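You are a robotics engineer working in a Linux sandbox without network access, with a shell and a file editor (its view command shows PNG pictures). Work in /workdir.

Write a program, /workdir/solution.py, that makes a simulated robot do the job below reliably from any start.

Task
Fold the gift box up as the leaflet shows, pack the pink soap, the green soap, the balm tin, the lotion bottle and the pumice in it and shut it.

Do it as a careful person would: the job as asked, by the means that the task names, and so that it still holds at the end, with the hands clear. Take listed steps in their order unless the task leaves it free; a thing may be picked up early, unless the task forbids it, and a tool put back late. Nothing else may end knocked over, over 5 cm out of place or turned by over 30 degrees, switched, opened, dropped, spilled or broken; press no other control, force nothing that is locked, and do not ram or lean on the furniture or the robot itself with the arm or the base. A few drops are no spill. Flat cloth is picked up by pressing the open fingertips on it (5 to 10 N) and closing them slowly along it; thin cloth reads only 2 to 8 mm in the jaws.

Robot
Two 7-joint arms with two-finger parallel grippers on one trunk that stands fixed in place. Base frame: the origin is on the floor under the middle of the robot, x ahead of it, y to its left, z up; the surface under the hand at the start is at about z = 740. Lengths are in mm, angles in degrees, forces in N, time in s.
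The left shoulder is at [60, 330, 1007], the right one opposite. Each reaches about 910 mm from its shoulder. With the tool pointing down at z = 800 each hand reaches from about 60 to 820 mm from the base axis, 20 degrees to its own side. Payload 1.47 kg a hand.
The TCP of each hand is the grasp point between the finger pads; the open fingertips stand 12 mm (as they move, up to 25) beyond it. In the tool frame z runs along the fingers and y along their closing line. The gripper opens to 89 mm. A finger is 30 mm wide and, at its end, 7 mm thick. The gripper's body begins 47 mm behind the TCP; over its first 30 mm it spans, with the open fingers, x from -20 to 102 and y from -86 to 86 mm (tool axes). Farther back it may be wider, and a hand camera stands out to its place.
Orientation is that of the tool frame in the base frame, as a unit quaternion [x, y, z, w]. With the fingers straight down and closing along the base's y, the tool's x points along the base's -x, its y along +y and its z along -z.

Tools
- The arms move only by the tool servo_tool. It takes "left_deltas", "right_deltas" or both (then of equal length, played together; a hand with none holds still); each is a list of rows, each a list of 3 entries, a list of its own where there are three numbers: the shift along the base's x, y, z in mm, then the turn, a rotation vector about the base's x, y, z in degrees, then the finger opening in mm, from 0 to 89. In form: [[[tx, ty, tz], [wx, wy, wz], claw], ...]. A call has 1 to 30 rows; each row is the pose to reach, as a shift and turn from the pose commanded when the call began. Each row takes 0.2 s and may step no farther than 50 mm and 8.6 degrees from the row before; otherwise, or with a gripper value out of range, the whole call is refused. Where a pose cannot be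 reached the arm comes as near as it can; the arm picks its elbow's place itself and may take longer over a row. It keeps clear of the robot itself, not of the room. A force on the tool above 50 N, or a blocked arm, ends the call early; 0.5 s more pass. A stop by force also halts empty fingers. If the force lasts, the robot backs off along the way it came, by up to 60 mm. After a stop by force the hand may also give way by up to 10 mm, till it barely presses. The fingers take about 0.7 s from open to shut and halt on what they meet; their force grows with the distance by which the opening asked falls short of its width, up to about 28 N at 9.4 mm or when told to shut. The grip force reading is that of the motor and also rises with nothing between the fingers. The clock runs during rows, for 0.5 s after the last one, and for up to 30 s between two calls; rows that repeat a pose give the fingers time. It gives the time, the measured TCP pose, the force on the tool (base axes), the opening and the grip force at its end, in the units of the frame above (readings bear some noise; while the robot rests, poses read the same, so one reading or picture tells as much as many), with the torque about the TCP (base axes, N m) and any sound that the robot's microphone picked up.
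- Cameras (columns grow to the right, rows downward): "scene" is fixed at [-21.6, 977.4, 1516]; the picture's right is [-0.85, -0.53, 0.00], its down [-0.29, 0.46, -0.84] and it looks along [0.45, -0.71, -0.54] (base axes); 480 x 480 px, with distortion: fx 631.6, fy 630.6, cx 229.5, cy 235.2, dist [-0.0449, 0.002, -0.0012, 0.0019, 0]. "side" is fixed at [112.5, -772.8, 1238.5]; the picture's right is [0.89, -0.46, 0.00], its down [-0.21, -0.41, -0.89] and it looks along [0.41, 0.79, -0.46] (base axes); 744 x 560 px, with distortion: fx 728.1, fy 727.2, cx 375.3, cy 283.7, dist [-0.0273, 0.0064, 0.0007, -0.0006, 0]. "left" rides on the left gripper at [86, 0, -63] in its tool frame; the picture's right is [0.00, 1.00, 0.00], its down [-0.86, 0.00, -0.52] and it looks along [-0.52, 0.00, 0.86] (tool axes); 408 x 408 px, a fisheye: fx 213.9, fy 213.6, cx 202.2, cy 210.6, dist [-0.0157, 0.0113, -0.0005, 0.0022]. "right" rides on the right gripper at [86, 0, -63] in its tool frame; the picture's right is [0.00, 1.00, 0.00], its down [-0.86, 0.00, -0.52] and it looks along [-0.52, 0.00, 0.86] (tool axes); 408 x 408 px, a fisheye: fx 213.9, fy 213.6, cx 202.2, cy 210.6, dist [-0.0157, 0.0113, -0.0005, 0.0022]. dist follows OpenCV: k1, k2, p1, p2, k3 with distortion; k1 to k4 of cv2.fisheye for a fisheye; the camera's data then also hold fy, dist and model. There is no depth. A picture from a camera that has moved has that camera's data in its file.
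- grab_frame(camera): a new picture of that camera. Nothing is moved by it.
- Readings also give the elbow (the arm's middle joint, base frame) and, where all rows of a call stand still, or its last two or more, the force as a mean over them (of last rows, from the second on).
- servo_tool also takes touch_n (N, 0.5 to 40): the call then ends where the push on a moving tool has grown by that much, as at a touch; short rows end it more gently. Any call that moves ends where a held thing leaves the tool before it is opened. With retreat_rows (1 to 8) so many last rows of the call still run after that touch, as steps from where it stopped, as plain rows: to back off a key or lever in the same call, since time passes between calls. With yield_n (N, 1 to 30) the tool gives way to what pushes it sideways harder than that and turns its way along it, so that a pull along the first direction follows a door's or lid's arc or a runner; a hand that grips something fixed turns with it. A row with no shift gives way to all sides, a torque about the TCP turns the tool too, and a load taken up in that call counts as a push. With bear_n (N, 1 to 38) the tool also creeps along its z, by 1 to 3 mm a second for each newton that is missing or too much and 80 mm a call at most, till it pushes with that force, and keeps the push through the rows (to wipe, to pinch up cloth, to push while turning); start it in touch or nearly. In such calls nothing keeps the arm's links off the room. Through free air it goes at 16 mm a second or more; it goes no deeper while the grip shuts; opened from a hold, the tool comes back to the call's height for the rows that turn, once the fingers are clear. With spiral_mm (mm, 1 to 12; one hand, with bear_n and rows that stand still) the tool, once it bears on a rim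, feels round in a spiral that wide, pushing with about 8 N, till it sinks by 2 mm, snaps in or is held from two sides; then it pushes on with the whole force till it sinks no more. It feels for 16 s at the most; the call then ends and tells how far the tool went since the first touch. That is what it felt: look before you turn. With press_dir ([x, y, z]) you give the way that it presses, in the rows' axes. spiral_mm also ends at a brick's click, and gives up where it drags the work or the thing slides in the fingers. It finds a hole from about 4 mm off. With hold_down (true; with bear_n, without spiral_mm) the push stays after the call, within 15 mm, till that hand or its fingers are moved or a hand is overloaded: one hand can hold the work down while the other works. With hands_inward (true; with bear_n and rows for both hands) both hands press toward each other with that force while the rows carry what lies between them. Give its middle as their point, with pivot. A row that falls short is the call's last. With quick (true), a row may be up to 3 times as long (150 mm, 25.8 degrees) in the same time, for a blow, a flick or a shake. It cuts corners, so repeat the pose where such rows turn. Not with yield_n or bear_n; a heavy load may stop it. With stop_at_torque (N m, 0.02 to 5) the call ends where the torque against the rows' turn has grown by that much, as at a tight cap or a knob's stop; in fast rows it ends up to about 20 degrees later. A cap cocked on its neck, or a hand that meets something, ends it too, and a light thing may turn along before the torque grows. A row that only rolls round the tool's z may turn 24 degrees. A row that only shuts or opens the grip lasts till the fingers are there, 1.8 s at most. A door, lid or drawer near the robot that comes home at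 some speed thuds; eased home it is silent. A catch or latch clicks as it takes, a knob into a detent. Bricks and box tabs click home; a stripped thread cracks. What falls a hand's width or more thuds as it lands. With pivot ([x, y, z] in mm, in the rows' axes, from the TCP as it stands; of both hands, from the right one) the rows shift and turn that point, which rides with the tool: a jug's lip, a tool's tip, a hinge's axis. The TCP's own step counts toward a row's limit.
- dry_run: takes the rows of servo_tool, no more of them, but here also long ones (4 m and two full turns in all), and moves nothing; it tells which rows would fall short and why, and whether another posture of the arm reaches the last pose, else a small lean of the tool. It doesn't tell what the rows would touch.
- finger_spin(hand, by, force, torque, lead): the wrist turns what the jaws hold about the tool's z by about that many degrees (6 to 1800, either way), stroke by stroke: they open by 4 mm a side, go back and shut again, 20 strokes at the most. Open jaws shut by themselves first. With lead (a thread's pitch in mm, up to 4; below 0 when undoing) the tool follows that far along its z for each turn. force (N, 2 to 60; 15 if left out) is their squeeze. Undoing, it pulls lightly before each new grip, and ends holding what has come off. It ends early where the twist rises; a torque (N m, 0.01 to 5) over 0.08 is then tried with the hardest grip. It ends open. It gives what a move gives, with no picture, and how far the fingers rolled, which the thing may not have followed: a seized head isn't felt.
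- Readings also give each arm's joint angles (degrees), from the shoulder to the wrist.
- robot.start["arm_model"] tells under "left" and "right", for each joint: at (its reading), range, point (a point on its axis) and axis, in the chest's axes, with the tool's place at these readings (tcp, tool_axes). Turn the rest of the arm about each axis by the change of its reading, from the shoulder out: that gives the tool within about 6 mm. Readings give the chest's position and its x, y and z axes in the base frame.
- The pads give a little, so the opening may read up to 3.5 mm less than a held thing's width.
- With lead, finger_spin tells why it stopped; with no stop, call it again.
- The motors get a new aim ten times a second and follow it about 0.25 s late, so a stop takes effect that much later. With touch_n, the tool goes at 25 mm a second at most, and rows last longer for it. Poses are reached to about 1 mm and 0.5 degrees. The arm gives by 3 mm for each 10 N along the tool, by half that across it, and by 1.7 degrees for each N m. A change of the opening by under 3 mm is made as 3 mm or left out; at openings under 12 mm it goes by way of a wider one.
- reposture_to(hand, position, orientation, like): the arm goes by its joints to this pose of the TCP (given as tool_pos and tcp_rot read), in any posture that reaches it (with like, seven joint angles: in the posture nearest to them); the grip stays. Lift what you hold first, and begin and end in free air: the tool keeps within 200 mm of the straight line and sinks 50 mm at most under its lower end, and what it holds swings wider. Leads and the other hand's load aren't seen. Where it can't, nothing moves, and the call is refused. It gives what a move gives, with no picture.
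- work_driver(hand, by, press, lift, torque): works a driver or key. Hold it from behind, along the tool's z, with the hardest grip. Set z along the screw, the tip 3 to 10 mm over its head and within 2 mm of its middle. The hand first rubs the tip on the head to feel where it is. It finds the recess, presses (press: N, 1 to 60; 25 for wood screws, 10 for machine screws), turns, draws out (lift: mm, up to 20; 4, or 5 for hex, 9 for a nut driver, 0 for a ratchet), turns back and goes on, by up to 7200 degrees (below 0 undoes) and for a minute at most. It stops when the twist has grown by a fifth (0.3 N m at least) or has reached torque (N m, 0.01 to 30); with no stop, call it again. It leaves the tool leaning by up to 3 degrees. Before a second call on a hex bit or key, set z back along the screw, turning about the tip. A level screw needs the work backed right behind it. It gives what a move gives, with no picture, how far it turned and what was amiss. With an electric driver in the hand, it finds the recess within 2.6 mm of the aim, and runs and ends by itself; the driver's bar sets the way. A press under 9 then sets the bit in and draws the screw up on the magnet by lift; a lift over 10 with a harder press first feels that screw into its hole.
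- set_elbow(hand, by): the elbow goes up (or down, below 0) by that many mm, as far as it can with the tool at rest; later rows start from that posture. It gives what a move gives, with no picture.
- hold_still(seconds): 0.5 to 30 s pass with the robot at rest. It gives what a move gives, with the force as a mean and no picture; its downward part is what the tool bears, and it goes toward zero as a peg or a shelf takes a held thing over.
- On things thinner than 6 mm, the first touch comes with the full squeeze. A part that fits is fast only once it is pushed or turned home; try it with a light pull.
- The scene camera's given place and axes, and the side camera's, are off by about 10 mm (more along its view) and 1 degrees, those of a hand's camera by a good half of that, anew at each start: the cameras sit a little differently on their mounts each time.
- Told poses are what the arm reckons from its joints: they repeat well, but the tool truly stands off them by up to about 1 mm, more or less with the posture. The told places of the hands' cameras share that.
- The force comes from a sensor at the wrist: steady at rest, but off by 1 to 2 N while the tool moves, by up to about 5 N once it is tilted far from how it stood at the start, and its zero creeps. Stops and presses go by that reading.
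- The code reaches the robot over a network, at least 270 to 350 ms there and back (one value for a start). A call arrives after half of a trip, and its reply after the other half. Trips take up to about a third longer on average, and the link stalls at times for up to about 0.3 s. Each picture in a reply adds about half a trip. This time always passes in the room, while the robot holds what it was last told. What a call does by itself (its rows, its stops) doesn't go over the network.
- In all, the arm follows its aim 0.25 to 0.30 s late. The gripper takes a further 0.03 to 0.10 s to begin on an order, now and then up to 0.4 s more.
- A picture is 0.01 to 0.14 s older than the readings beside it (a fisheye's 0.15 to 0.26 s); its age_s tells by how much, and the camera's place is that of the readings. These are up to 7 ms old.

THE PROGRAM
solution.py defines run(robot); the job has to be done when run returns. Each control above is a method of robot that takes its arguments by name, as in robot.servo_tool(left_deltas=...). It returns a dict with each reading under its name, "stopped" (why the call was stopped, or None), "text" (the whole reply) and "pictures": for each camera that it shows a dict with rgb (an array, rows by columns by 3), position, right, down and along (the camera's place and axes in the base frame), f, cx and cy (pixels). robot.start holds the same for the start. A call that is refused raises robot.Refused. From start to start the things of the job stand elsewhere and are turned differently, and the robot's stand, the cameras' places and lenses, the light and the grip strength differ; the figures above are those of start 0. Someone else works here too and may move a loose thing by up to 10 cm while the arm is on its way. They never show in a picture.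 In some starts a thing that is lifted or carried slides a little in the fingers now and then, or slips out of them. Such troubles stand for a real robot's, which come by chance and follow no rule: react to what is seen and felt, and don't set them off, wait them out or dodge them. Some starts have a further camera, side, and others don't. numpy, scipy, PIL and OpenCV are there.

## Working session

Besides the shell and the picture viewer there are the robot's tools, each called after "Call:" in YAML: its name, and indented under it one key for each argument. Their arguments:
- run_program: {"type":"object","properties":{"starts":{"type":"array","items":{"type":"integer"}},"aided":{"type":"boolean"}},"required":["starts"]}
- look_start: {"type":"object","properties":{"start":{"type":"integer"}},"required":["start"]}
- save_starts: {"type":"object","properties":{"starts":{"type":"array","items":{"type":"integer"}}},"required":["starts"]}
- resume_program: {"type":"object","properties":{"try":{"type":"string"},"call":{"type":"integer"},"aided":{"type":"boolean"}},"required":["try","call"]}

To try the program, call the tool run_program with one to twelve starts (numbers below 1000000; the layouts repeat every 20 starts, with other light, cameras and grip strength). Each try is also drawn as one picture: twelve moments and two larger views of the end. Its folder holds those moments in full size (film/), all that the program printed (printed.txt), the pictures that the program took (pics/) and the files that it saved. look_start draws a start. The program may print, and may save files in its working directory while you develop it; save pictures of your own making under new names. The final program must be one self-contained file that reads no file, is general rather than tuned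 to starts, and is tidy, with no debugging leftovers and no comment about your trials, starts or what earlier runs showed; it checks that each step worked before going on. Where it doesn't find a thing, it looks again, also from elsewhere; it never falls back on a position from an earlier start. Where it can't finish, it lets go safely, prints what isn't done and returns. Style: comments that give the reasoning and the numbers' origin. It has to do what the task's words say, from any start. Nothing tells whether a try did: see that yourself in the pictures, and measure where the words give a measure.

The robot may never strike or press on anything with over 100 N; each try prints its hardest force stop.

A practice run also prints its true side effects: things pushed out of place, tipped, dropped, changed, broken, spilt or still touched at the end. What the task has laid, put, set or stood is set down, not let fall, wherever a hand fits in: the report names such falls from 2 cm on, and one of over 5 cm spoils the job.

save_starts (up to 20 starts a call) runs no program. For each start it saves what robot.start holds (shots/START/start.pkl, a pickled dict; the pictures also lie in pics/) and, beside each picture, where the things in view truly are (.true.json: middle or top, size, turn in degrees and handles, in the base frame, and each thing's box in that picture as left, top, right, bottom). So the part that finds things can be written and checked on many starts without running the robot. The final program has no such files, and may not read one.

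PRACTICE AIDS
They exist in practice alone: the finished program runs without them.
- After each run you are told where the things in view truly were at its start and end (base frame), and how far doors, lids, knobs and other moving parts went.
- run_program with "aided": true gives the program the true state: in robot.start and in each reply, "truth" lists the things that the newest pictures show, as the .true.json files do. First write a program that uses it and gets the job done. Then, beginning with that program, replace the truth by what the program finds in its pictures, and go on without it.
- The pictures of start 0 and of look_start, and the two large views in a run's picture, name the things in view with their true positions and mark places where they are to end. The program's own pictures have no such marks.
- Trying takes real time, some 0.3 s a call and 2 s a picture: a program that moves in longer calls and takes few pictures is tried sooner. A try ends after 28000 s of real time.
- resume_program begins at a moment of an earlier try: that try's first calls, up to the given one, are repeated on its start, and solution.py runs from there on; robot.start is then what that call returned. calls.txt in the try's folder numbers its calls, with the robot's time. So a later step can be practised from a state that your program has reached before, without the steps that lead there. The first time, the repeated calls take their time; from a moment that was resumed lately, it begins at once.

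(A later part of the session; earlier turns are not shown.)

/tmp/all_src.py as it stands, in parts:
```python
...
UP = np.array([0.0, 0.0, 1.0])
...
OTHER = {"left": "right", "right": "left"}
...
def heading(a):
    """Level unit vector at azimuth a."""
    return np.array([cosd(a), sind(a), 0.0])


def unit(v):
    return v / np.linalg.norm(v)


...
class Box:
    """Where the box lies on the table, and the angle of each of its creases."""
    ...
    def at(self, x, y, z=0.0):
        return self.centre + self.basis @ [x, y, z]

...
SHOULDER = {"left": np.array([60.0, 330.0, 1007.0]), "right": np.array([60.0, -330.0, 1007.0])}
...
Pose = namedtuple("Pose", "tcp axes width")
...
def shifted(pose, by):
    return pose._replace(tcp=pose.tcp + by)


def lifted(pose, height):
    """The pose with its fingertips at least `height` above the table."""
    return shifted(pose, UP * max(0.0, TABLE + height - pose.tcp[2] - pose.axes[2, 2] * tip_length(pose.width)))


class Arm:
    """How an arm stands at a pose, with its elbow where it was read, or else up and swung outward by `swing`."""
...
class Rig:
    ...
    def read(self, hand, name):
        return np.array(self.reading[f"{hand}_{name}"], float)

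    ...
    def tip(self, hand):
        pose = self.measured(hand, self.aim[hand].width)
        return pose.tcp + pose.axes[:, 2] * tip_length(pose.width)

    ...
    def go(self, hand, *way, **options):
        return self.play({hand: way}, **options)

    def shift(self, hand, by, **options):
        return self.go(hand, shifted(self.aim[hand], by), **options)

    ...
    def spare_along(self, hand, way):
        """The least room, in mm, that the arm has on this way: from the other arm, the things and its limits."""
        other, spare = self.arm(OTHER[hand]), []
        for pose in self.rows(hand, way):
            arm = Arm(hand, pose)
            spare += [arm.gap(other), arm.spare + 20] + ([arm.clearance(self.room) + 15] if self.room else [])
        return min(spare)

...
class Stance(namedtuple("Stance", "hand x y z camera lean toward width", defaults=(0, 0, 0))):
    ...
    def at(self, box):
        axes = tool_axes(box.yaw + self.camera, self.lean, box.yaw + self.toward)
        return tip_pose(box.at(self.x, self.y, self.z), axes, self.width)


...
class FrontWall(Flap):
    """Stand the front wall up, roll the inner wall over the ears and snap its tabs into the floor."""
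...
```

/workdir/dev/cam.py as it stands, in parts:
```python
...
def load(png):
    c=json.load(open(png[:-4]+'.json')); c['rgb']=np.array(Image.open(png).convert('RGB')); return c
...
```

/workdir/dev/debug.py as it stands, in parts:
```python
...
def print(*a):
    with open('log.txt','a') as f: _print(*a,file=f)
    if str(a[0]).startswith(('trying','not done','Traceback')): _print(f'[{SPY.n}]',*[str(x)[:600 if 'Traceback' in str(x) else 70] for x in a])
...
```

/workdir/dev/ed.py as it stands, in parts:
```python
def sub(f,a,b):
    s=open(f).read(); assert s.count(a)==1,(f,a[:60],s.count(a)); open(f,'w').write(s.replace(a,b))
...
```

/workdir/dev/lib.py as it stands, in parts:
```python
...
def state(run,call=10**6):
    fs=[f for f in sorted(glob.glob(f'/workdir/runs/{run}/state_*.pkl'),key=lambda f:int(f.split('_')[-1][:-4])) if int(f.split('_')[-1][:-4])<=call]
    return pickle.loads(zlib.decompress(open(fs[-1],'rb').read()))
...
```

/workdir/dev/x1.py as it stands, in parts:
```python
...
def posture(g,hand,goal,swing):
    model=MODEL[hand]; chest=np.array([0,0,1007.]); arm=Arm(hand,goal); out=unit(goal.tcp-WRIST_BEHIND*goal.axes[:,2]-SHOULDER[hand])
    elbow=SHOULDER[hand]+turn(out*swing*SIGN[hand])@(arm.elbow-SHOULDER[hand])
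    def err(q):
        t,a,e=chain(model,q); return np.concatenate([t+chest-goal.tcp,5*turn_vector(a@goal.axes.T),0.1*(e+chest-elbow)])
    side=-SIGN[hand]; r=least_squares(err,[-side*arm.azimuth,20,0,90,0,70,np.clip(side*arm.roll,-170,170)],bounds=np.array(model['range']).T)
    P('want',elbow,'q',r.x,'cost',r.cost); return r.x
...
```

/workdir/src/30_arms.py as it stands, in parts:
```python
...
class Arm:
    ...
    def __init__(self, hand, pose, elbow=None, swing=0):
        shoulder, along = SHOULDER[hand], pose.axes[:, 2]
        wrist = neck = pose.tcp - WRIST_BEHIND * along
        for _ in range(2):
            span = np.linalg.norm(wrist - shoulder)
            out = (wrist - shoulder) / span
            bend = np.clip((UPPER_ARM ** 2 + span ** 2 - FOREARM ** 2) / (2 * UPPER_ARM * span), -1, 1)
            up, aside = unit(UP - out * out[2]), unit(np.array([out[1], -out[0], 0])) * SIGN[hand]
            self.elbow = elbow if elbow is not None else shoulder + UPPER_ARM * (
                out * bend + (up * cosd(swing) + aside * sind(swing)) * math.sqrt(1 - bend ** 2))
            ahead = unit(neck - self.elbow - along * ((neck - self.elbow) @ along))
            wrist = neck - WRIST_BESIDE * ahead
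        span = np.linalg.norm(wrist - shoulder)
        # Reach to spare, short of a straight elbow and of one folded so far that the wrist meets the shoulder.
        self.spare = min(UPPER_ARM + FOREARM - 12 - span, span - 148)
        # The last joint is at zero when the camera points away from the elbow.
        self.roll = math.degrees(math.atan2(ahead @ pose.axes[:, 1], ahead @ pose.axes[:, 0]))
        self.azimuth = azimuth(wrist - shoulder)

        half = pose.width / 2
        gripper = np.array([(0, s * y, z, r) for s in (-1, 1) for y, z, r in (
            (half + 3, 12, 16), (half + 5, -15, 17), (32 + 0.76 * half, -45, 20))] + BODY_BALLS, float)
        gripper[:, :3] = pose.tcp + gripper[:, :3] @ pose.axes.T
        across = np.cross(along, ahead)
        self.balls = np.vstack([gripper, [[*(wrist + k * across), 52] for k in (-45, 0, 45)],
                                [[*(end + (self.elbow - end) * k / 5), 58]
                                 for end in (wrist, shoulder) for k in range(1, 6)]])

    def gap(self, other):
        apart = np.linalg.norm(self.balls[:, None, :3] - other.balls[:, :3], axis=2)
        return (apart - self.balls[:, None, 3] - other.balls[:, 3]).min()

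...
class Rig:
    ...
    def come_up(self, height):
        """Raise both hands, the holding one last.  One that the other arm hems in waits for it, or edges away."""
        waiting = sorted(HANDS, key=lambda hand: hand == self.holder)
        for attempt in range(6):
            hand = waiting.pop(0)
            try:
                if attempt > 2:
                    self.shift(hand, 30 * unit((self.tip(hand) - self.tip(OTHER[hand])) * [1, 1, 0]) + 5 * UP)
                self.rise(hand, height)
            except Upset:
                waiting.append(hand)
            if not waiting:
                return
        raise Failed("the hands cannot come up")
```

```bash
cd /workdir; cat dev/x2.py; python3 - <<'E'
import pickle
d=pickle.load(open('runs/055_start9/probe.pkl','rb'))
for r in d:
    print(r['tag'], r['k'], str(r['why'])[:60], [round(x) for x in r['q']], [round(x) for x in r['elbow']])
E
cat dev/t_plan.py; cat dev/debug.py; cat dev/lib.py
```

```text
import re
OUT=[]
def dry(g,h,way,tag):
    rows=[[(p.tcp-g.aim[h].tcp).tolist(),turn_vector(p.axes@g.aim[h].axes.T).tolist(),0.] for p in way]
    t=g.robot.r.dry_run(**{h+'_deltas':rows})['text']; m=re.search(r'row (\d+): ([^;]*)',t)
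    k=int(m[1])-1 if m else None
    OUT.append(dict(tag=tag,k=k,why=m and m[2],way=[tuple(p) for p in way],other=tuple(g.aim[OTHER[h]]),elbow=g.read(OTHER[h],'elbow'),q=g.read(OTHER[h],'joint angles')))
    pickle.dump(OUT,open('probe.pkl','wb'))
def go_on(job):
    g,box=job.rig,job.box; G=job.groups[0]
    for place,swings in ((lifted(G.holder.at(box),62),(30,15,0)),(tip_pose(np.array([420,470,900.]),tool_axes(60)),(0,30))):
        g.travel('left',place,115)
        g.travel('right',tip_pose(np.array([340,20,900.]),tool_axes(-130)),115)
        for swing in swings:
            g.jump('left',g.aim['left'],swing); P(swing,g.read('left','joint angles'),g.read('left','elbow'))
            for z in (10,60,115,170):
                for cam in (-176,-90):
                    for a,b in (((260,80),(260,310)),((210,80),(210,310)),((300,150),(100,230))):
                        dry(g,'right',[tip_pose(np.array([*p,TABLE+z]),tool_axes(cam)) for p in np.linspace(a,b,30)],(swing,z,cam,a))
_Job.go_on=go_on
(30, 10, -176, (260, 80)) 0 the arm would meet the robot's body [-47, 34, 56, 115, -10, 67, 47] [219, 437, 1235]
(30, 10, -176, (210, 80)) 0 the arm would meet the robot's body [-47, 34, 56, 115, -10, 67, 47] [219, 437, 1235]
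(30, 10, -176, (300, 150)) 0 joint 7 at its end (1 is at the shoulder) [-47, 34, 56, 115, -10, 67, 47] [219, 437, 1235]
(30, 10, -90, (260, 80)) 24 the arm would meet the other arm [-47, 34, 56, 115, -10, 67, 47] [219, 437, 1235]
(30, 10, -90, (210, 80)) 18 the arm would meet the other arm [-47, 34, 56, 115, -10, 67, 47] [219, 437, 1235]
(30, 10, -90, (300, 150)) 19 the arm would meet the robot's body [-47, 34, 56, 115, -10, 67, 47] [219, 437, 1235]
(30, 60, -176, (260, 80)) 0 the arm would meet the robot's body [-47, 34, 56, 115, -10, 67, 47] [219, 437, 1235]
(30, 60, -176, (210, 80)) 0 the arm would meet the robot's body [-47, 34, 56, 115, -10, 67, 47] [219, 437, 1235]
(30, 60, -176, (300, 150)) 0 joint 7 at its end (1 is at the shoulder) [-47, 34, 56, 115, -10, 67, 47] [219, 437, 1235]
(30, 60, -90, (260, 80)) 24 the arm would meet the other arm [-47, 34, 56, 115, -10, 67, 47] [219, 437, 1235]
(30, 60, -90, (210, 80)) 19 the arm would meet the other arm [-47, 34, 56, 115, -10, 67, 47] [219, 437, 1235]
(30, 60, -90, (300, 150)) 19 the arm would meet the robot's body [-47, 34, 56, 115, -10, 67, 47] [219, 437, 1235]
(30, 115, -176, (260, 80)) 0 the arm would meet the robot's body [-47, 34, 56, 115, -10, 67, 47] [219, 437, 1235]
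(30, 115, -176, (210, 80)) 0 the arm would meet the robot's body [-47, 34, 56, 115, -10, 67, 47] [219, 437, 1235]
(30, 115, -176, (300, 150)) 0 joint 7 at its end (1 is at the shoulder) [-47, 34, 56, 115, -10, 67, 47] [219, 437, 1235]
(30, 115, -90, (260, 80)) 28 the arm would meet the other arm [-47, 34, 56, 115, -10, 67, 47] [219, 437, 1235]
(30, 115, -90, (210, 80)) 19 the arm would meet the robot's body [-47, 34, 56, 115, -10, 67, 47] [219, 437, 1235]
(30, 115, -90, (300, 150)) 17 the arm would meet the robot's body [-47, 34, 56, 115, -10, 67, 47] [219, 437, 1235]
(30, 170, -176, (260, 80)) 0 the arm would meet the robot's body [-47, 34, 56, 115, -10, 67, 47] [219, 437, 1235]
(30, 170, -176, (210, 80)) 0 the arm would meet the robot's body [-47, 34, 56, 115, -10, 67, 47] [219, 437, 1235]
(30, 170, -176, (300, 150)) 0 joint 7 at its end (1 is at the shoulder) [-47, 34, 56, 115, -10, 67, 47] [219, 437, 1235]
(30, 170, -90, (260, 80)) None None [-47, 34, 56, 115, -10, 67, 47] [219, 437, 1235]
(30, 170, -90, (210, 80)) 18 the arm would meet the robot's body [-47, 34, 56, 115, -10, 67, 47] [219, 437, 1235]
(30, 170, -90, (300, 150)) 16 the arm would meet the robot's body [-47, 34, 56, 115, -10, 67, 47] [219, 437, 1235]
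(15, 10, -176, (260, 80)) 0 the arm would meet the robot's body [-31, 25, 37, 115, 2, 66, 38] [215, 386, 1255]
(15, 10, -176, (210, 80)) 0 the arm would meet the robot's body [-31, 25, 37, 115, 2, 66, 38] [215, 386, 1255]
(15, 10, -176, (300, 150)) 0 joint 7 at its end (1 is at the shoulder) [-31, 25, 37, 115, 2, 66, 38] [215, 386, 1255]
(15, 10, -90, (260, 80)) 25 the arm would meet the other arm [-31, 25, 37, 115, 2, 66, 38] [215, 386, 1255]
(15, 10, -90, (210, 80)) 17 the arm would meet the other arm [-31, 25, 37, 115, 2, 66, 38] [215, 386, 1255]
(15, 10, -90, (300, 150)) 18 the arm would meet the robot's body [-31, 25, 37, 115, 2, 66, 38] [215, 386, 1255]
(15, 60, -176, (260, 80)) 0 the arm would meet the robot's body [-31, 25, 37, 115, 2, 66, 38] [215, 386, 1255]
(15, 60, -176, (210, 80)) 0 the arm would meet the robot's body [-31, 25, 37, 115, 2, 66, 38] [215, 386, 1255]
(15, 60, -176, (300, 150)) 0 joint 7 at its end (1 is at the shoulder) [-31, 25, 37, 115, 2, 66, 38] [215, 386, 1255]
(15, 60, -90, (260, 80)) 24 the arm would meet the other arm [-31, 25, 37, 115, 2, 66, 38] [215, 386, 1255]
(15, 60, -90, (210, 80)) 17 the arm would meet the other arm [-31, 25, 37, 115, 2, 66, 38] [215, 386, 1255]
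(15, 60, -90, (300, 150)) 17 the arm would meet the robot's body [-31, 25, 37, 115, 2, 66, 38] [215, 386, 1255]
(15, 115, -176, (260, 80)) 0 the arm would meet the robot's body [-31, 25, 37, 115, 2, 66, 38] [215, 386, 1255]
(15, 115, -176, (210, 80)) 0 the arm would meet the robot's body [-31, 25, 37, 115, 2, 66, 38] [215, 386, 1255]
(15, 115, -176, (300, 150)) 0 joint 7 at its end (1 is at the shoulder) [-31, 25, 37, 115, 2, 66, 38] [215, 386, 1255]
(15, 115, -90, (260, 80)) 24 the arm would meet the other arm [-31, 25, 37, 115, 2, 66, 38] [215, 386, 1255]
(15, 115, -90, (210, 80)) 19 the arm would meet the other arm [-31, 25, 37, 115, 2, 66, 38] [215, 386, 1255]
(15, 115, -90, (300, 150)) 17 the arm would meet the robot's body [-31, 25, 37, 115, 2, 66, 38] [215, 386, 1255]
(15, 170, -176, (260, 80)) 0 the arm would meet the robot's body [-31, 25, 37, 115, 2, 66, 38] [215, 386, 1255]
(15, 170, -176, (210, 80)) 0 the arm would meet the robot's body [-31, 25, 37, 115, 2, 66, 38] [215, 386, 1255]
(15, 170, -176, (300, 150)) 0 joint 7 at its end (1 is at the shoulder) [-31, 25, 37, 115, 2, 66, 38] [215, 386, 1255]
(15, 170, -90, (260, 80)) None None [-31, 25, 37, 115, 2, 66, 38] [215, 386, 1255]
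(15, 170, -90, (210, 80)) 17 the arm would meet the robot's body [-31, 25, 37, 115, 2, 66, 38] [215, 386, 1255]
(15, 170, -90, (300, 150)) 17 the arm would meet the robot's body [-31, 25, 37, 115, 2, 66, 38] [215, 386, 1255]
(0, 10, -176, (260, 80)) 0 the arm would meet the robot's body [2, 21, 1, 115, 16, 69, 26] [212, 323, 1263]
(0, 10, -176, (210, 80)) 0 the arm would meet the robot's body [2, 21, 1, 115, 16, 69, 26] [212, 323, 1263]
(0, 10, -176, (300, 150)) 0 joint 7 at its end (1 is at the shoulder) [2, 21, 1, 115, 16, 69, 26] [212, 323, 1263]
(0, 10, -90, (260, 80)) None None [2, 21, 1, 115, 16, 69, 26] [212, 323, 1263]
(0, 10, -90, (210, 80)) 21 the arm would meet the other arm [2, 21, 1, 115, 16, 69, 26] [212, 323, 1263]
(0, 10, -90, (300, 150)) 19 the arm would meet the robot's body [2, 21, 1, 115, 16, 69, 26] [212, 323, 1263]
(0, 60, -176, (260, 80)) 0 the arm would meet the robot's body [2, 21, 1, 115, 16, 69, 26] [212, 323, 1263]
(0, 60, -176, (210, 80)) 0 the arm would meet the robot's body [2, 21, 1, 115, 16, 69, 26] [212, 323, 1263]
(0, 60, -176, (300, 150)) 0 joint 7 at its end (1 is at the shoulder) [2, 21, 1, 115, 16, 69, 26] [212, 323, 1263]
(0, 60, -90, (260, 80)) None None [2, 21, 1, 115, 16, 69, 26] [212, 323, 1263]
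(0, 60, -90, (210, 80)) 18 the arm would meet the other arm [2, 21, 1, 115, 16, 69, 26] [212, 323, 1263]
(0, 60, -90, (300, 150)) 18 the arm would meet the robot's body [2, 21, 1, 115, 16, 69, 26] [212, 323, 1263]
(0, 115, -176, (260, 80)) 0 the arm would meet the robot's body [2, 21, 1, 115, 16, 69, 26] [212, 323, 1263]
(0, 115, -176, (210, 80)) 0 the arm would meet the robot's body [2, 21, 1, 115, 16, 69, 26] [212, 323, 1263]
(0, 115, -176, (300, 150)) 0 joint 7 at its end (1 is at the shoulder) [2, 21, 1, 115, 16, 69, 26] [212, 323, 1263]
(0, 115, -90, (260, 80)) None None [2, 21, 1, 115, 16, 69, 26] [212, 323, 1263]
(0, 115, -90, (210, 80)) 19 the arm would meet the other arm [2, 21, 1, 115, 16, 69, 26] [212, 323, 1263]
(0, 115, -90, (300, 150)) 18 the arm would meet the robot's body [2, 21, 1, 115, 16, 69, 26] [212, 323, 1263]
(0, 170, -176, (260, 80)) 0 the arm would meet the robot's body [2, 21, 1, 115, 16, 69, 26] [212, 323, 1263]
(0, 170, -176, (210, 80)) 0 the arm would meet the robot's body [2, 21, 1, 115, 16, 69, 26] [212, 323, 1263]
(0, 170, -176, (300, 150)) 0 joint 7 at its end (1 is at the shoulder) [2, 21, 1, 115, 16, 69, 26] [212, 323, 1263]
(0, 170, -90, (260, 80)) 25 the arm would meet the other arm [2, 21, 1, 115, 16, 69, 26] [212, 323, 1263]
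(0, 170, -90, (210, 80)) 21 the arm would meet the other arm [2, 21, 1, 115, 16, 69, 26] [212, 323, 1263]
(0, 170, -90, (300, 150)) 18 the arm would meet the robot's body [2, 21, 1, 115, 16, 69, 26] [212, 323, 1263]
(0, 10, -176, (260, 80)) 0 the arm would meet the robot's body [-21, -13, -1, 138, 0, 55, 39] [46, 325, 1304]
(0, 10, -176, (210, 80)) 0 the arm would meet the robot's body [-21, -13, -1, 138, 0, 55, 39] [46, 325, 1304]
(0, 10, -176, (300, 150)) 0 joint 7 at its end (1 is at the shoulder) [-21, -13, -1, 138, 0, 55, 39] [46, 325, 1304]
(0, 10, -90, (260, 80)) None None [-21, -13, -1, 138, 0, 55, 39] [46, 325, 1304]
(0, 10, -90, (210, 80)) 19 the arm would meet the other arm [-21, -13, -1, 138, 0, 55, 39] [46, 325, 1304]
(0, 10, -90, (300, 150)) 18 the arm would meet the robot's body [-21, -13, -1, 138, 0, 55, 39] [46, 325, 1304]
(0, 60, -176, (260, 80)) 0 the arm would meet the robot's body [-21, -13, -1, 138, 0, 55, 39] [46, 325, 1304]
(0, 60, -176, (210, 80)) 0 the arm would meet the robot's body [-21, -13, -1, 138, 0, 55, 39] [46, 325, 1304]
(0, 60, -176, (300, 150)) 0 joint 7 at its end (1 is at the shoulder) [-21, -13, -1, 138, 0, 55, 39] [46, 325, 1304]
(0, 60, -90, (260, 80)) None None [-21, -13, -1, 138, 0, 55, 39] [46, 325, 1304]
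(0, 60, -90, (210, 80)) 18 the arm would meet the other arm [-21, -13, -1, 138, 0, 55, 39] [46, 325, 1304]
(0, 60, -90, (300, 150)) 20 the arm would meet the other arm [-21, -13, -1, 138, 0, 55, 39] [46, 325, 1304]
(0, 115, -176, (260, 80)) 0 the arm would meet the robot's body [-21, -13, -1, 138, 0, 55, 39] [46, 325, 1304]
(0, 115, -176, (210, 80)) 0 the arm would meet the robot's body [-21, -13, -1, 138, 0, 55, 39] [46, 325, 1304]
(0, 115, -176, (300, 150)) 0 joint 7 at its end (1 is at the shoulder) [-21, -13, -1, 138, 0, 55, 39] [46, 325, 1304]
(0, 115, -90, (260, 80)) None None [-21, -13, -1, 138, 0, 55, 39] [46, 325, 1304]
(0, 115, -90, (210, 80)) 23 the arm would meet the other arm [-21, -13, -1, 138, 0, 55, 39] [46, 325, 1304]
(0, 115, -90, (300, 150)) 19 the arm would meet the other arm [-21, -13, -1, 138, 0, 55, 39] [46, 325, 1304]
(0, 170, -176, (260, 80)) 0 the arm would meet the robot's body [-21, -13, -1, 138, 0, 55, 39] [46, 325, 1304]
(0, 170, -176, (210, 80)) 0 the arm would meet the robot's body [-21, -13, -1, 138, 0, 55, 39] [46, 325, 1304]
(0, 170, -176, (300, 150)) 0 joint 7 at its end (1 is at the shoulder) [-21, -13, -1, 138, 0, 55, 39] [46, 325, 1304]
(0, 170, -90, (260, 80)) None None [-21, -13, -1, 138, 0, 55, 39] [46, 325, 1304]
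(0, 170, -90, (210, 80)) None None [-21, -13, -1, 138, 0, 55, 39] [46, 325, 1304]
(0, 170, -90, (300, 150)) 19 the arm would meet the robot's body [-21, -13, -1, 138, 0, 55, 39] [46, 325, 1304]
(30, 10, -176, (260, 80)) 0 the arm would meet the robot's body [44, -28, -60, 137, -28, 61, 61] [11, 441, 1279]
(30, 10, -176, (210, 80)) 0 the arm would meet the robot's body [44, -28, -60, 137, -28, 61, 61] [11, 441, 1279]
(30, 10, -176, (300, 150)) 0 joint 7 at its end (1 is at the shoulder) [44, -28, -60, 137, -28, 61, 61] [11, 441, 1279]
(30, 10, -90, (260, 80)) None None [44, -28, -60, 137, -28, 61, 61] [11, 441, 1279]
(30, 10, -90, (210, 80)) None None [44, -28, -60, 137, -28, 61, 61] [11, 441, 1279]
(30, 10, -90, (300, 150)) 27 the arm would meet the robot's body [44, -28, -60, 137, -28, 61, 61] [11, 441, 1279]
(30, 60, -176, (260, 80)) 0 the arm would meet the robot's body [44, -28, -60, 137, -28, 61, 61] [11, 441, 1279]
(30, 60, -176, (210, 80)) 0 the arm would meet the robot's body [44, -28, -60, 137, -28, 61, 61] [11, 441, 1279]
(30, 60, -176, (300, 150)) 0 joint 7 at its end (1 is at the shoulder) [44, -28, -60, 137, -28, 61, 61] [11, 441, 1279]
(30, 60, -90, (260, 80)) None None [44, -28, -60, 137, -28, 61, 61] [11, 441, 1279]
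(30, 60, -90, (210, 80)) None None [44, -28, -60, 137, -28, 61, 61] [11, 441, 1279]
(30, 60, -90, (300, 150)) 27 the arm would meet the other arm [44, -28, -60, 137, -28, 61, 61] [11, 441, 1279]
(30, 115, -176, (260, 80)) 0 the arm would meet the robot's body [44, -28, -60, 137, -28, 61, 61] [11, 441, 1279]
(30, 115, -176, (210, 80)) 0 the arm would meet the robot's body [44, -28, -60, 137, -28, 61, 61] [11, 441, 1279]
(30, 115, -176, (300, 150)) 0 joint 7 at its end (1 is at the shoulder) [44, -28, -60, 137, -28, 61, 61] [11, 441, 1279]
(30, 115, -90, (260, 80)) None None [44, -28, -60, 137, -28, 61, 61] [11, 441, 1279]
(30, 115, -90, (210, 80)) None None [44, -28, -60, 137, -28, 61, 61] [11, 441, 1279]
(30, 115, -90, (300, 150)) 28 the arm would meet the other arm [44, -28, -60, 137, -28, 61, 61] [11, 441, 1279]
(30, 170, -176, (260, 80)) 0 the arm would meet the robot's body [44, -28, -60, 137, -28, 61, 61] [11, 441, 1279]
(30, 170, -176, (210, 80)) 0 the arm would meet the robot's body [44, -28, -60, 137, -28, 61, 61] [11, 441, 1279]
(30, 170, -176, (300, 150)) 0 joint 7 at its end (1 is at the shoulder) [44, -28, -60, 137, -28, 61, 61] [11, 441, 1279]
(30, 170, -90, (260, 80)) None None [44, -28, -60, 137, -28, 61, 61] [11, 441, 1279]
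(30, 170, -90, (210, 80)) None None [44, -28, -60, 137, -28, 61, 61] [11, 441, 1279]
(30, 170, -90, (300, 150)) 27 the arm would meet the other arm [44, -28, -60, 137, -28, 61, 61] [11, 441, 1279]
exec(open('/workdir/dev/lib.py').read())
import pickle
cal=pickle.load(open('/workdir/dev/cal.pkl','rb'))
try: rooms=pickle.load(open('/workdir/dev/rooms.pkl','rb'))
except Exception:
    rooms={}
    for s in range(20):
        tp=true_pose(glob.glob(f'/workdir/shots/{s}/pics/*.true.json'))
        if s in cal: V=[View(h,pic(f),cal[s][h]) for h in HANDS for f in sorted(glob.glob(f'/workdir/runs/043_start{s}/pics/*_{h}.png'))[:5]]
        else: V=[View(h,pic(f'/workdir/shots/{s}/pics/000_{h}.png'),np.zeros(7)) for h in HANDS]
        rooms[s]=(Room(V,Box(*tp)),tp)
    pickle.dump(rooms,open('/workdir/dev/rooms.pkl','wb'))
for s in map(int,sys.argv[1:]):
    room,tp=rooms[s]; box=Box(*tp); t0=time.time()
    g=max(first_sides(),key=lambda g:min(20,*spares(g,box,room))); st=g.steps[0]
    o=f"{s} edge {room.edge:.0f} {tp.round()} first {st.name} by {st.hand} y{g.holder.y} t{g.holder.toward} {min(spares(g,box,room)):.0f}"
    box=box.folded(st.folds); G=later_groups(st.name.split()[0])
    for k in range(len(G)):
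        here=spare(G[k],box,room)
        if here<0:
            for i,(least,goal) in enumerate(work_places(G[k:],box,room)[:60]):
                free,stance,way=drag_plan(box,goal,room)
                if least>here+4 and free>=0: o+=f"\n     {k}: #{i} ->({goal.centre[0]:.0f},{goal.centre[1]:.0f},{goal.yaw}) {stance.hand[0]}{np.sign(stance.x):+.0f} c{stance.camera} f{free:.0f} "; box=goal; break
            else: o+=f"\n     {k}: NO DRAG "
        o+=f" [{spare(G[k],box,room):.0f}]"
        for q in G[k].steps: box=box.folded(q.folds)
    print(o,f'{time.time()-t0:.0f}s',flush=True)

# ================================================================ development only
import pickle,base64,zlib,traceback,time as _time
np.set_printoptions(precision=1,suppress=True,linewidth=220)
class Spy:
    def __init__(s,r,n=0): s.r=r; s.n=n; s.start={'arm_model':ARM_MODEL,**r.start}; s.Refused=r.Refused; s.T={}; s.fresh={}; s.t=r.start['time']; s.note(r.start)
    def note(s,o):
        for t in o.get('truth') or []: s.T[t['name'].replace('gift box ','').replace('lid wing','wing').replace('lid flap','flap')]=t
    def __getattr__(s,name):
        def call(**kw):
            o=getattr(s.r,name)(**kw); s.n+=1; s.t=o.get('time',s.t); s.note(o)
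            x=[l for l in o['text'].split('\n') if not l.startswith(('left_','right_','chest','time','stopped','stops so','picture','truth')) and 'joints allow' not in l and name!='grab_frame']
            if x or (o.get('stopped') and 'touch_n' not in kw): print(f'   ~[{s.n}]',(o.get('stopped') or '')[:150],[l[:160] for l in x])
            return o
        return call
SPY=None
_print=print
def print(*a):
    with open('log.txt','a') as f: _print(*a,file=f)
    if str(a[0]).startswith(('trying','not done','Traceback')): _print(f'[{SPY.n}]',*[str(x)[:600 if 'Traceback' in str(x) else 70] for x in a])
def P(*a): print(f'[{SPY.n} {SPY.t:.0f}s]',*a)
def ab(k): return ''.join(w[0] for w in k.split()) if ' ' in k else k[:2]
def show(job,tag):
    b=job.box; o=f'{tag} box {b.centre[:2]} {b.yaw:.1f}'; T=SPY.T
    if 'gift box' in T: t=T['gift box']; o+=f" err {b.local(np.array(t['centre'],float))[:2]*-1} {wrap(b.yaw-t['yaw']):.1f}"+(f" TILT {t['tilt']}" if t.get('tilt') else '')
    o+=' '+' '.join(f"{ab(k)}={a:.0f}"+(f"/{T[k]['now']:.0f}" if k in T and 'now' in T[k] else '') for k,a in b.folds.items() if k not in job.locked and (a>3 or T.get(k,{}).get('now',0)>3))
    P(o)
def wrap_(cls,name,before=None,after=None):
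    f=getattr(cls,name)
    def g(self,*a,**k):
        if before: before(self,*a,**k)
        r=f(self,*a,**k)
        if after: after(self,r,*a,**k)
        return r
    setattr(cls,name,g)
JOB=None
def loc_after(job,r,views,steps=()):
    h,d=agreement(views,job.box); show(job,f"  {'see' if r else 'LOST'}{len(views)} {h}/{d}")
wrap_(Job,'locate',after=loc_after)
def save(job,choices,later=()):
    P('== group',[s.name for s in choices[0].steps] if len(choices)==1 else 'first side')
    dump(job)
    if STOP_AT is not None and (len(job.groups) or 9)<=STOP_AT: raise Failed('dev stop')
def dump(job,*a):
    r=job.room; st=dict(n=SPY.n,mounts=job.mounts,box=(*job.box.centre[:2],job.box.yaw,job.box.folds),locked=job.locked,seen=job.seen,left=len(job.groups),first=getattr(job,'first',None),
        room=(r.edge,r.low.astype(np.int16),r.tall.astype(np.int16)),aim={h:tuple(p) for h,p in job.rig.aim.items()})
    open(f'state_{SPY.n:03d}.pkl','wb').write(zlib.compress(pickle.dumps(st)))
def co(job,group):
    global TRIES
    dump(job); P('  carry_out'); TRIES[group.steps[0].name]=TRIES.get(group.steps[0].name,0)+1
    if TRIES[group.steps[0].name]>MAX_TRIES: raise Failed('dev: tries')
TRIES={}
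wrap_(Job,'carry_out',before=co)
def fin(job,r,choices,later=()):
    if len(choices)>1: job.first=r.steps[0].name.split()[0]
wrap_(Job,'finish',before=save,after=fin)
wrap_(Job,'survey',after=lambda job,r:(show(job,'survey'),P('edge',job.room.edge,{h:m.round(2).tolist() for h,m in job.mounts.items()},{k:v[:2].round().tolist() for k,v in job.seen.items()})))
def tipinfo(h):
    g=JOB.rig; return f"{h[0]} tip {JOB.box.local(g.tip(h))} F {g.force(h)@JOB.box.basis} w {g.read(h,'width')} e{g.wandered(h):.0f}"
wrap_(Job,'hold',after=lambda job,r,s,f:P('  hold',tipinfo(s.hand)))
for c in (Flap,Ear,Upright,FrontWall,BackWall,Pack,Shut): wrap_(c,'work',before=lambda s,job:P('  step',s.name,s.hand))
wrap_(Job,'let_go',before=lambda job:P('  at upset',tipinfo('left'),'|',tipinfo('right')))
wrap_(Job,'make_room',before=lambda job,g:P(f'  spare {spare(g[0],job.box,job.room):.0f}'))
wrap_(Rig,'jump',before=lambda g,h,p,s=0:P('  jump',h,s,f'off {g.wandered(h,s):.0f}'),after=lambda g,r,h,p,s=0:g.wandered(h,s)>25 and P(f'  still off {g.wandered(h,s):.0f}'))
wrap_(Rig,'make_way',after=lambda g,r,h,z:r and P('  parked',h))
wrap_(Rig,'grip',after=lambda g,r,h,w:P('   grip',w,tipinfo(h)))
def found(job,r,name):
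    t=SPY.T.get(name); P(f'   found {name} score {r[0].score:.2f} base {r[1]}',r[0].place[:2],round(r[0].yaw),*((np.array(t['centre']),t['yaw']) if t else ()))
wrap_(Job,'find',after=found)
wrap_(Job,'look_inside',before=dump)
wrap_(Job,'look_inside',after=lambda job,r:P('   inside',{k[:3]:v[:2].round().tolist() for k,v in r.items()},{k[:3]:(job.box.local(np.array(SPY.T[k]['centre'],float)).round().tolist(),round(wrap(SPY.T[k]['yaw']-job.box.yaw))) for k in LOOKS if k in SPY.T and k in r}))
def verbose(g,r,ways,*a,**k):
    if JOB.box is not None and any(t in CUR or t=='all' for t in VERBOSE) and CUR!='inspect':
        P('      ',' | '.join(tipinfo(h) for h in ways),[x for x in k if x in('touch_n','bear_n')] or '',' '.join(f"{ab(n)}={t['now']:.0f}" for n,t in SPY.T.items() if 'now' in t and abs(t['now'])>1 and n not in JOB.locked))
CUR=''
def setcur(s,job):
    global CUR; CUR=s.name
for c in (Flap,Ear,Upright,FrontWall,BackWall,Pack,Shut): wrap_(c,'work',before=setcur)
wrap_(Job,'inspect',before=lambda job,steps=():globals().__setitem__('CUR','inspect'))
wrap_(Rig,'play',after=verbose)
_Job=Job; _run=run
class Job(_Job):
    def __init__(s,robot):
        global JOB; super().__init__(robot); JOB=s
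    def run(s):
        try:
            if not RESUME: return super().run()
            st=pickle.loads(zlib.decompress(base64.b64decode(RESUME))); SPY.n=st['n']
            s.mounts,s.box,s.locked,s.seen=st['mounts'],Box(*st['box']),st['locked'],st['seen']; s.rig.aim={h:Pose(*p) for h,p in st['aim'].items()}
            r=s.room=s.rig.room=Room.__new__(Room); r.plan=Plan((480,100),620,3.0); r.edge,r.low,r.tall=st['room'][0],st['room'][1].astype(float),st['room'][2].astype(float)
            s.first=st['first']
            if s.first: s.groups=later_groups(s.first)[-st['left']:]
            s.go_on()
        except Failed: raise
        except Exception: print(traceback.format_exc()[-900:].join(['Traceback ',''])); raise
def run(robot):
    global SPY; SPY=Spy(robot); _run(SPY); P('end')
import glob,json,os,sys,time
from PIL import Image
src=''.join(open(f).read() for f in sorted(glob.glob('/workdir/src/[0-9]*.py')))
open('/tmp/all_src.py','w').write(src)
exec(compile(src,'/tmp/all_src.py','exec'))
np.set_printoptions(precision=2,suppress=True,linewidth=200)
def pic(png):
    c=json.load(open(png[:-4]+'.json')); c['rgb']=np.array(Image.open(png).convert('RGB')); return c
def hand_of(f): return 'left' if f.endswith('left.png') else 'right'
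def truth(s):
    T={}
    for f in glob.glob(f'/workdir/shots/{s%20}/pics/*.true.json'):
        for t in json.load(open(f))['things']: T[t['name']]=t
    return T
def draw(view,box,scale=2,width=3):
    im=cv2.resize(view.rgb.astype(np.uint8),None,fx=scale,fy=scale,interpolation=cv2.INTER_CUBIC)
    for u in view.project(box.place()): cv2.circle(im,tuple(np.round((u+.5)*scale-.5).astype(int)),0,(0,0,255),-1)
    e,_=find_edges(view,box,width)
    for u,r in zip(e[2],edge_errors(view,box,e)): cv2.circle(im,tuple(np.round((u+.5)*scale-.5).astype(int)),1,(0,160,0) if abs(r)<1.5 else (255,0,0),-1)
    return im
def sheet(ims,cols,out='/workdir/m.png'):
    h=max(i.shape[0] for i in ims); w=max(i.shape[1] for i in ims); o=np.zeros((h*((len(ims)+cols-1)//cols),w*cols,3),np.uint8)
    for k,i in enumerate(ims): o[k//cols*h:k//cols*h+i.shape[0],k%cols*w:k%cols*w+i.shape[1]]=i
    Image.fromarray(o).save(out)
FLAT={'gift box':(0,0),'back wall':(0,98.1),'front wall':(0,-98.1),'inner wall':(0,-152.7),'wall top':(0,-125.6),'lid':(0,191),'left side':(-120.6,0),'right side':(120.6,0),'left back ear':(-120.4,97.8),'right back ear':(120.4,97.8),'left front ear':(-120.4,-99.8),'right front ear':(120.4,-99.8),'left lid wing':(-110,194.3),'right lid wing':(110,194.3)}
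def true_pose(files):
    T={}
    for f in files:
        for t in json.load(open(f))['things']: T[t['name'].replace('gift box ','')]=t
    A=np.array([FLAT[k] for k in FLAT if k in T]); B=np.array([T[k]['centre'][:2] for k in FLAT if k in T])
    a=(A-A.mean(0))@[1,1j]; b=(B-B.mean(0))@[1,1j]; r=(b*a.conj()).sum(); r/=abs(r); c=B.mean(0)@[1,1j]-r*(A.mean(0)@[1,1j])
    return np.array([c.real,c.imag,np.degrees(np.angle(r))])
import pickle,zlib
def shots(run):
    """call number -> picture file"""
    calls=[int(l.split()[0]) for l in open(f'/workdir/runs/{run}/calls.txt') if 'grab_frame' in l]
    files=[f for f in sorted(glob.glob(f'/workdir/runs/{run}/pics/*.png'),key=lambda f:int(os.path.basename(f).split('_')[0])) if not os.path.basename(f).startswith('000')]
    return dict(zip(calls[::-1],files[::-1]))
def state(run,call=10**6):
    fs=[f for f in sorted(glob.glob(f'/workdir/runs/{run}/state_*.pkl'),key=lambda f:int(f.split('_')[-1][:-4])) if int(f.split('_')[-1][:-4])<=call]
    return pickle.loads(zlib.decompress(open(fs[-1],'rb').read()))
def view_of(run,call):
    f=shots(run)[call]; return View(hand_of(f),pic(f),state(run)['mounts'][hand_of(f)])
```

```bash
cd /workdir; cat > /tmp/p.py <<'E'
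exec(open('/workdir/dev/lib.py').read())
d=pickle.load(open('runs/055_start9/probe.pkl','rb'))
def zone(pose,ring=100,r=68):
    b=Arm('right',pose).balls; off=b[:,:3]-SHOULDER['left']
    g=np.hypot(np.maximum(np.hypot(*off[:,:2].T)-ring,0),off[:,2])-r-b[:,3]
    return g.min(), g.argmin()
for r in d:
    if r['tag'][2]!=-90: continue
    k=r['k']; p=Pose(*r['way'][k if k is not None else -1])
    print(r['tag'],round(r['q'][0]), k, str(r['why'])[19:], p.tcp.round(), [round(x) for x in zone(p)])
for s in (8,9,13,15):
    st=state(f'053_start{s}',170); box=Box(*st['box']); f=FrontWall()
    print(s,box.centre,box.yaw,[[round(zone(lifted(q.at(box),h))[0]) for h in (0,60,115)] for q in f.stances[:4]])
E
python3 /tmp/p.py
```

```text
(30, 10, -90, (260, 80)) -47 24 the other arm [260. 270. 774.] [-41, 17]
(30, 10, -90, (210, 80)) -47 18 the other arm [210. 223. 774.] [-29, 17]
(30, 10, -90, (300, 150)) -47 19 the robot's body [169. 202. 774.] [-40, 13]
(30, 60, -90, (260, 80)) -47 24 the other arm [260. 270. 824.] [-20, 17]
(30, 60, -90, (210, 80)) -47 19 the other arm [210. 231. 824.] [-32, 11]
(30, 60, -90, (300, 150)) -47 19 the robot's body [169. 202. 824.] [-42, 12]
(30, 115, -90, (260, 80)) -47 28 the other arm [260. 302. 879.] [-26, 10]
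(30, 115, -90, (210, 80)) -47 19 the robot's body [210. 231. 879.] [-42, 10]
(30, 115, -90, (300, 150)) -47 17 the robot's body [183. 197. 879.] [-43, 14]
(30, 170, -90, (260, 80)) -47 None  [260. 310. 934.] [-29, 9]
(30, 170, -90, (210, 80)) -47 18 the robot's body [210. 223. 934.] [-39, 9]
(30, 170, -90, (300, 150)) -47 16 the robot's body [190. 194. 934.] [-31, 9]
(15, 10, -90, (260, 80)) -31 25 the other arm [260. 278. 774.] [-46, 17]
(15, 10, -90, (210, 80)) -31 17 the other arm [210. 215. 774.] [-23, 17]
(15, 10, -90, (300, 150)) -31 18 the robot's body [176. 200. 774.] [-33, 13]
(15, 60, -90, (260, 80)) -31 24 the other arm [260. 270. 824.] [-20, 17]
(15, 60, -90, (210, 80)) -31 17 the other arm [210. 215. 824.] [-24, 11]
(15, 60, -90, (300, 150)) -31 17 the robot's body [183. 197. 824.] [-29, 11]
(15, 115, -90, (260, 80)) -31 24 the other arm [260. 270. 879.] [-18, 10]
(15, 115, -90, (210, 80)) -31 19 the other arm [210. 231. 879.] [-42, 10]
(15, 115, -90, (300, 150)) -31 17 the robot's body [183. 197. 879.] [-43, 14]
(15, 170, -90, (260, 80)) -31 None  [260. 310. 934.] [-29, 9]
(15, 170, -90, (210, 80)) -31 17 the robot's body [210. 215. 934.] [-33, 9]
(15, 170, -90, (300, 150)) -31 17 the robot's body [183. 197. 934.] [-37, 9]
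(0, 10, -90, (260, 80)) 2 None  [260. 310. 774.] [-62, 17]
(0, 10, -90, (210, 80)) 2 21 the other arm [210. 247. 774.] [-49, 17]
(0, 10, -90, (300, 150)) 2 19 the robot's body [169. 202. 774.] [-40, 13]
(0, 60, -90, (260, 80)) 2 None  [260. 310. 824.] [-35, 17]
(0, 60, -90, (210, 80)) 2 18 the other arm [210. 223. 824.] [-28, 11]
(0, 60, -90, (300, 150)) 2 18 the robot's body [176. 200. 824.] [-36, 12]
(0, 115, -90, (260, 80)) 2 None  [260. 310. 879.] [-27, 10]
(0, 115, -90, (210, 80)) 2 19 the other arm [210. 231. 879.] [-42, 10]
(0, 115, -90, (300, 150)) 2 18 the robot's body [176. 200. 879.] [-50, 14]
(0, 170, -90, (260, 80)) 2 25 the other arm [260. 278. 934.] [-22, 9]
(0, 170, -90, (210, 80)) 2 21 the other arm [210. 247. 934.] [-53, 9]
(0, 170, -90, (300, 150)) 2 18 the robot's body [176. 200. 934.] [-43, 9]
(0, 10, -90, (260, 80)) -21 None  [260. 310. 774.] [-62, 17]
(0, 10, -90, (210, 80)) -21 19 the other arm [210. 231. 774.] [-36, 17]
(0, 10, -90, (300, 150)) -21 18 the robot's body [176. 200. 774.] [-33, 13]
(0, 60, -90, (260, 80)) -21 None  [260. 310. 824.] [-35, 17]
(0, 60, -90, (210, 80)) -21 18 the other arm [210. 223. 824.] [-28, 11]
(0, 60, -90, (300, 150)) -21 20 the other arm [162. 205. 824.] [-49, 12]
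(0, 115, -90, (260, 80)) -21 None  [260. 310. 879.] [-27, 10]
(0, 115, -90, (210, 80)) -21 23 the other arm [210. 262. 879.] [-59, 10]
(0, 115, -90, (300, 150)) -21 19 the other arm [169. 202. 879.] [-57, 14]
(0, 170, -90, (260, 80)) -21 None  [260. 310. 934.] [-29, 9]
(0, 170, -90, (210, 80)) -21 None  [210. 310. 934.] [-78, 9]
(0, 170, -90, (300, 150)) -21 19 the robot's body [169. 202. 934.] [-49, 9]
(30, 10, -90, (260, 80)) 44 None  [260. 310. 774.] [-62, 17]
(30, 10, -90, (210, 80)) 44 None  [210. 310. 774.] [-94, 17]
(30, 10, -90, (300, 150)) 44 27 the robot's body [114. 224. 774.] [-84, 13]
(30, 60, -90, (260, 80)) 44 None  [260. 310. 824.] [-35, 17]
(30, 60, -90, (210, 80)) 44 None  [210. 310. 824.] [-59, 12]
(30, 60, -90, (300, 150)) 44 27 the other arm [114. 224. 824.] [-91, 12]
(30, 115, -90, (260, 80)) 44 None  [260. 310. 879.] [-27, 10]
(30, 115, -90, (210, 80)) 44 None  [210. 310. 879.] [-72, 10]
(30, 115, -90, (300, 150)) 44 28 the other arm [107. 227. 879.] [-92, 11]
(30, 170, -90, (260, 80)) 44 None  [260. 310. 934.] [-29, 9]
(30, 170, -90, (210, 80)) 44 None  [210. 310. 934.] [-78, 9]
(30, 170, -90, (300, 150)) 44 27 the other arm [114. 224. 934.] [-90, 9]
8 [418.64 258.19 740.  ] -80.30306537589703 [[-27, -17, -30], [5, 17, 2], [5, 17, 2], [87, 89, 87]]
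9 [421.09 238.39 740.  ] -85.74960698087251 [[-26, -15, -34], [11, 23, 1], [11, 23, 1], [95, 96, 89]]
13 [427.12 239.49 740.  ] -85.90887670740821 [[-25, -11, -33], [14, 25, 5], [14, 25, 5], [99, 100, 94]]
15 [406.53 261.43 740.  ] -85.0378866042151 [[-48, -38, -44], [-10, 3, -17], [-10, 3, -17], [75, 76, 68]]
```

```bash
cd /workdir; cat dev/ed.py; cat > /tmp/e.py <<'E'
exec(open('/workdir/dev/ed.py').read())
sub(A,'''                                 for end in (wrist, shoulder) for k in range(1, 6)]])
''','''                                 for end in (wrist, shoulder) for k in range(1, 6)]])
        # The other shoulder's housing stands 100 mm off its axis, on a side that changes with that arm's posture.
        x, y, z = (self.balls[:, :3] - SHOULDER[OTHER[hand]]).T
        self.spare = min(self.spare, (np.hypot(np.maximum(np.hypot(x, y) - 100, 0), z) - 62 - self.balls[:, 3]).min())
''')
sub(A,'''        for attempt in range(6):
            hand = waiting.pop(0)
            try:
                if attempt > 2:
                    self.shift(hand, 30 * unit((self.tip(hand) - self.tip(OTHER[hand])) * [1, 1, 0]) + 5 * UP)
''','''        for attempt in range(8):
            hand = waiting.pop(0)
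            try:
                if attempt > 2:
                    steps = [shifted(self.aim[hand], 25 * heading(angle) + 5 * UP) for angle in range(0, 360, 45)]
                    self.go(hand, max(steps, key=lambda pose: self.spare_along(hand, [pose])))
''')
E
python3 /tmp/e.py; (OMP_NUM_THREADS=1 python3 dev/t_plan.py 8 9 13 15 0 1 2 3 4 5 > /tmp/pa.txt 2>&1 &); OMP_NUM_THREADS=1 timeout 570 python3 dev/t_plan.py 18 19 6 7 10 11 12 14 16 17 > /tmp/pb.txt 2>&1; cat /tmp/pa.txt /tmp/pb.txt
```

```text
def sub(f,a,b):
    s=open(f).read(); assert s.count(a)==1,(f,a[:60],s.count(a)); open(f,'w').write(s.replace(a,b))
def between(f,a,b,new):
    s=open(f).read(); i=s.index(a); j=s.index(b,i) if b else len(s); open(f,'w').write(s[:i]+new+s[j:])
H,G,V,R,A,S,PL,J=['/workdir/src/'+x+'.py' for x in '00_head 10_geom 20_vision 25_room 30_arms 40_steps 50_plan 60_job'.split()]; D='/workdir/dev/debug.py'
8 edge 189 [421. 260. -81.] first left side by left y0 t0 44 [2] [20]
     2: #0 ->(449,240,-75) l-1 c90 f49  [21]
     3: #0 ->(369,180,-86) l-1 c90 f49  [37] [45] [23] [37] [38] 17s
9 edge 183 [348. 236. -42.] first right side by right y0 t140 39
     0: #0 ->(423,180,-86) r+1 c90 f33  [27] [30] [17]
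     3: #0 ->(343,160,-86) l-1 c90 f33  [20] [44] [25] [32] [35] 21s
13 edge 186 [401. 265. -78.] first left side by left y0 t0 35 [5]
     1: #0 ->(406,280,-86) l-1 c90 f49  [24]
     2: #0 ->(426,220,-75) l-1 c90 f27  [24]
     3: #0 ->(346,200,-86) l-1 c90 f27  [7] [24] [28] [11] [30] 19s
15 edge 177 [431. 297. -91.] first left side by left y0 t0 23
     0: #0 ->(397,280,-86) l-1 c90 f26  [11] [16]
     2: #0 ->(417,220,-75) l-1 c90 f30  [21]
     3: #0 ->(297,240,-75) r+1 c-90 f22  [21] [17]
     5: #0 ->(357,220,-86) r+1 c-90 f21  [7] [9] [28] 27s
0 edge 282 [453. 130. -54.] first left side by left y0 t0 25 [14]
     1: #0 ->(462,120,-75) l-1 c90 f33  [30]
     2: #0 ->(502,240,-64) l-1 c-90 f6  [10]
     3: #0 ->(402,100,-86) l-1 c90 f21  [9] [29] [16] [9] [9] 17s
1 edge 234 [415. 181. -68.] first left side by left y0 t0 34 [28]
     1: #0 ->(414,160,-86) l-1 c90 f30  [20]
     2: #0 ->(454,280,-64) l-1 c90 f10  [11]
     3: #0 ->(354,200,-86) l-1 c90 f14  [10] [31] [22] [9] [9] 15s
2 edge 231 [ 433.  160. -115.] first left side by left y0 t40 40
     0: #0 ->(471,160,-75) l-1 c90 f41  [27] [38] [24]
     3: #0 ->(391,140,-86) l-1 c90 f41  [33] [51] [22] [49] [49] 26s
3 edge 228 [479. 242. -57.] first left side by left y0 t0 29
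     0: #0 ->(428,240,-86) l-1 c90 f26  [22] [26]
     2: #0 ->(448,240,-64) l-1 c90 f29  [17]
     3: #0 ->(328,240,-86) l-1 c90 f39  [15] [25] [13]
     6: #0 ->(368,200,-86) l-1 c90 f39  [27] [29] 23s
4 edge 282 [478. 228. -66.] first left side by left y0 t0 18
     0: #0 ->(462,200,-86) l-1 c90 f21  [27] [37]
     2: #0 ->(522,80,-97) l-1 c90 f21  [18]
     3: #0 ->(402,140,-86) l-1 c90 f21  [22] [33] [20] [9] [9] 19s
5 edge 231 [371. 322. -73.] first left side by left y0 t0 44
     0: #0 ->(411,260,-86) l-1 c90 f36  [18] [23]
     2: #0 ->(471,240,-75) l-1 c90 f26  [23]
     3: #0 ->(391,260,-75) l-1 c90 f26  [27]
     4: #0 ->(331,260,-86) l-1 c90 f43  [12]
     5: #0 ->(331,240,-86) l-1 c90 f42  [9]
     6: #0 ->(371,220,-86) l-1 c90 f42  [20] [29] 34s
18 edge 219 [435. 225. -37.] first right side by right y0 t180 27
     0: #0 ->(439,180,-64) r+1 c90 f40  [11] [12] [8] [11]
     4: #0 ->(359,180,-86) l-1 c90 f46  [20] [25] [29] [29] 20s
19 edge 231 [ 452.  239. -118.] first left side by left y0 t40 40
     0: #0 ->(471,200,-86) l-1 c90 f31  [18] [28] [17]
     3: #0 ->(371,180,-86) l-1 c90 f31  [20] [31] [21] [29] [29] 21s
6 edge 222 [478. 248. -87.] first left side by left y0 t0 -2
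     0: #0 ->(422,240,-86) l-1 c90 f6  [26] [29]
     2: #0 ->(442,240,-64) l-1 c90 f36  [17]
     3: #0 ->(362,180,-86) l-1 c90 f37  [16] [33] [28] [29] [29] 19s
7 edge 327 [ 484.  152. -110.] first left side by left y0 t0 32
     0: #0 ->(487,140,-86) l-1 c90 f35  [33] [36]
     2: #0 ->(567,160,-86) l-1 c90 f12  [9]
     3: #0 ->(407,140,-86) l-1 c90 f12  [9] [9] [9]
     6: #0 ->(467,140,-86) l-1 c90 f115  [29] [29] 22s
10 edge 339 [479. 269. -53.] first left side by left y0 t0 -8
     0: #0 ->(439,220,-86) l-1 c90 f6  [17] [25]
     2: #0 ->(579,180,-75) l-1 c90 f12  [9]
     3: #0 ->(439,220,-75) l-1 c90 f12  [13]
     4: #0 ->(419,260,-97) l-1 c90 f28  [-4]
     5: #0 ->(439,260,-108) l-1 c90 f1  [-7]
     6: #0 ->(459,160,-86) l-1 c90 f17  [9] [9] 26s
11 edge 225 [366. 291. -63.] first left side by left y0 t0 31
     0: #0 ->(405,260,-86) l-1 c90 f36  [15] [17]
     2: #0 ->(465,240,-75) l-1 c90 f29  [24]
     3: #0 ->(405,260,-75) l-1 c90 f29  [20]
     4: #0 ->(325,220,-75) r+1 c-90 f37  [12]
     5: #0 ->(325,240,-86) r+1 c-90 f43  [9]
     6: #0 ->(365,200,-86) l-1 c90 f33  [25] [29] 42s
12 edge 282 [462. 222.  17.] first right side by left y0 t180 44
     0: #0 ->(442,220,-86) l+1 c90 f83  [39] [27]
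     2: #0 ->(522,220,-75) l-1 c90 f35  [24]
     3: #0 ->(402,160,-86) l-1 c90 f35  [30] [13] [8] [9] [9] 26s
14 edge 243 [475. 157. -17.] first right side by left y0 t220 29
     0: #0 ->(483,140,-75) r+1 c90 f28  [27] [27] [24]
     3: #0 ->(383,140,-86) l-1 c90 f30  [39] [39] [22] [29] [29] 20s
16 edge 231 [439.  58. -66.] first left side by left y35 t0 24
     0: #0 ->(471,80,-97) l-1 c90 f22  [19] [19] [18]
     3: #0 ->(371,140,-86) l-1 c90 f22  [22] [48] [22] [29] [29] 23s
17 edge 225 [427.  86. -62.] first left side by left y0 t0 13 [5] [1]
     2: #0 ->(465,140,-75) l-1 c90 f28  [24]
     3: #0 ->(385,140,-86) l-1 c90 f28  [29] [54] [22] [49] [49] 14s
```

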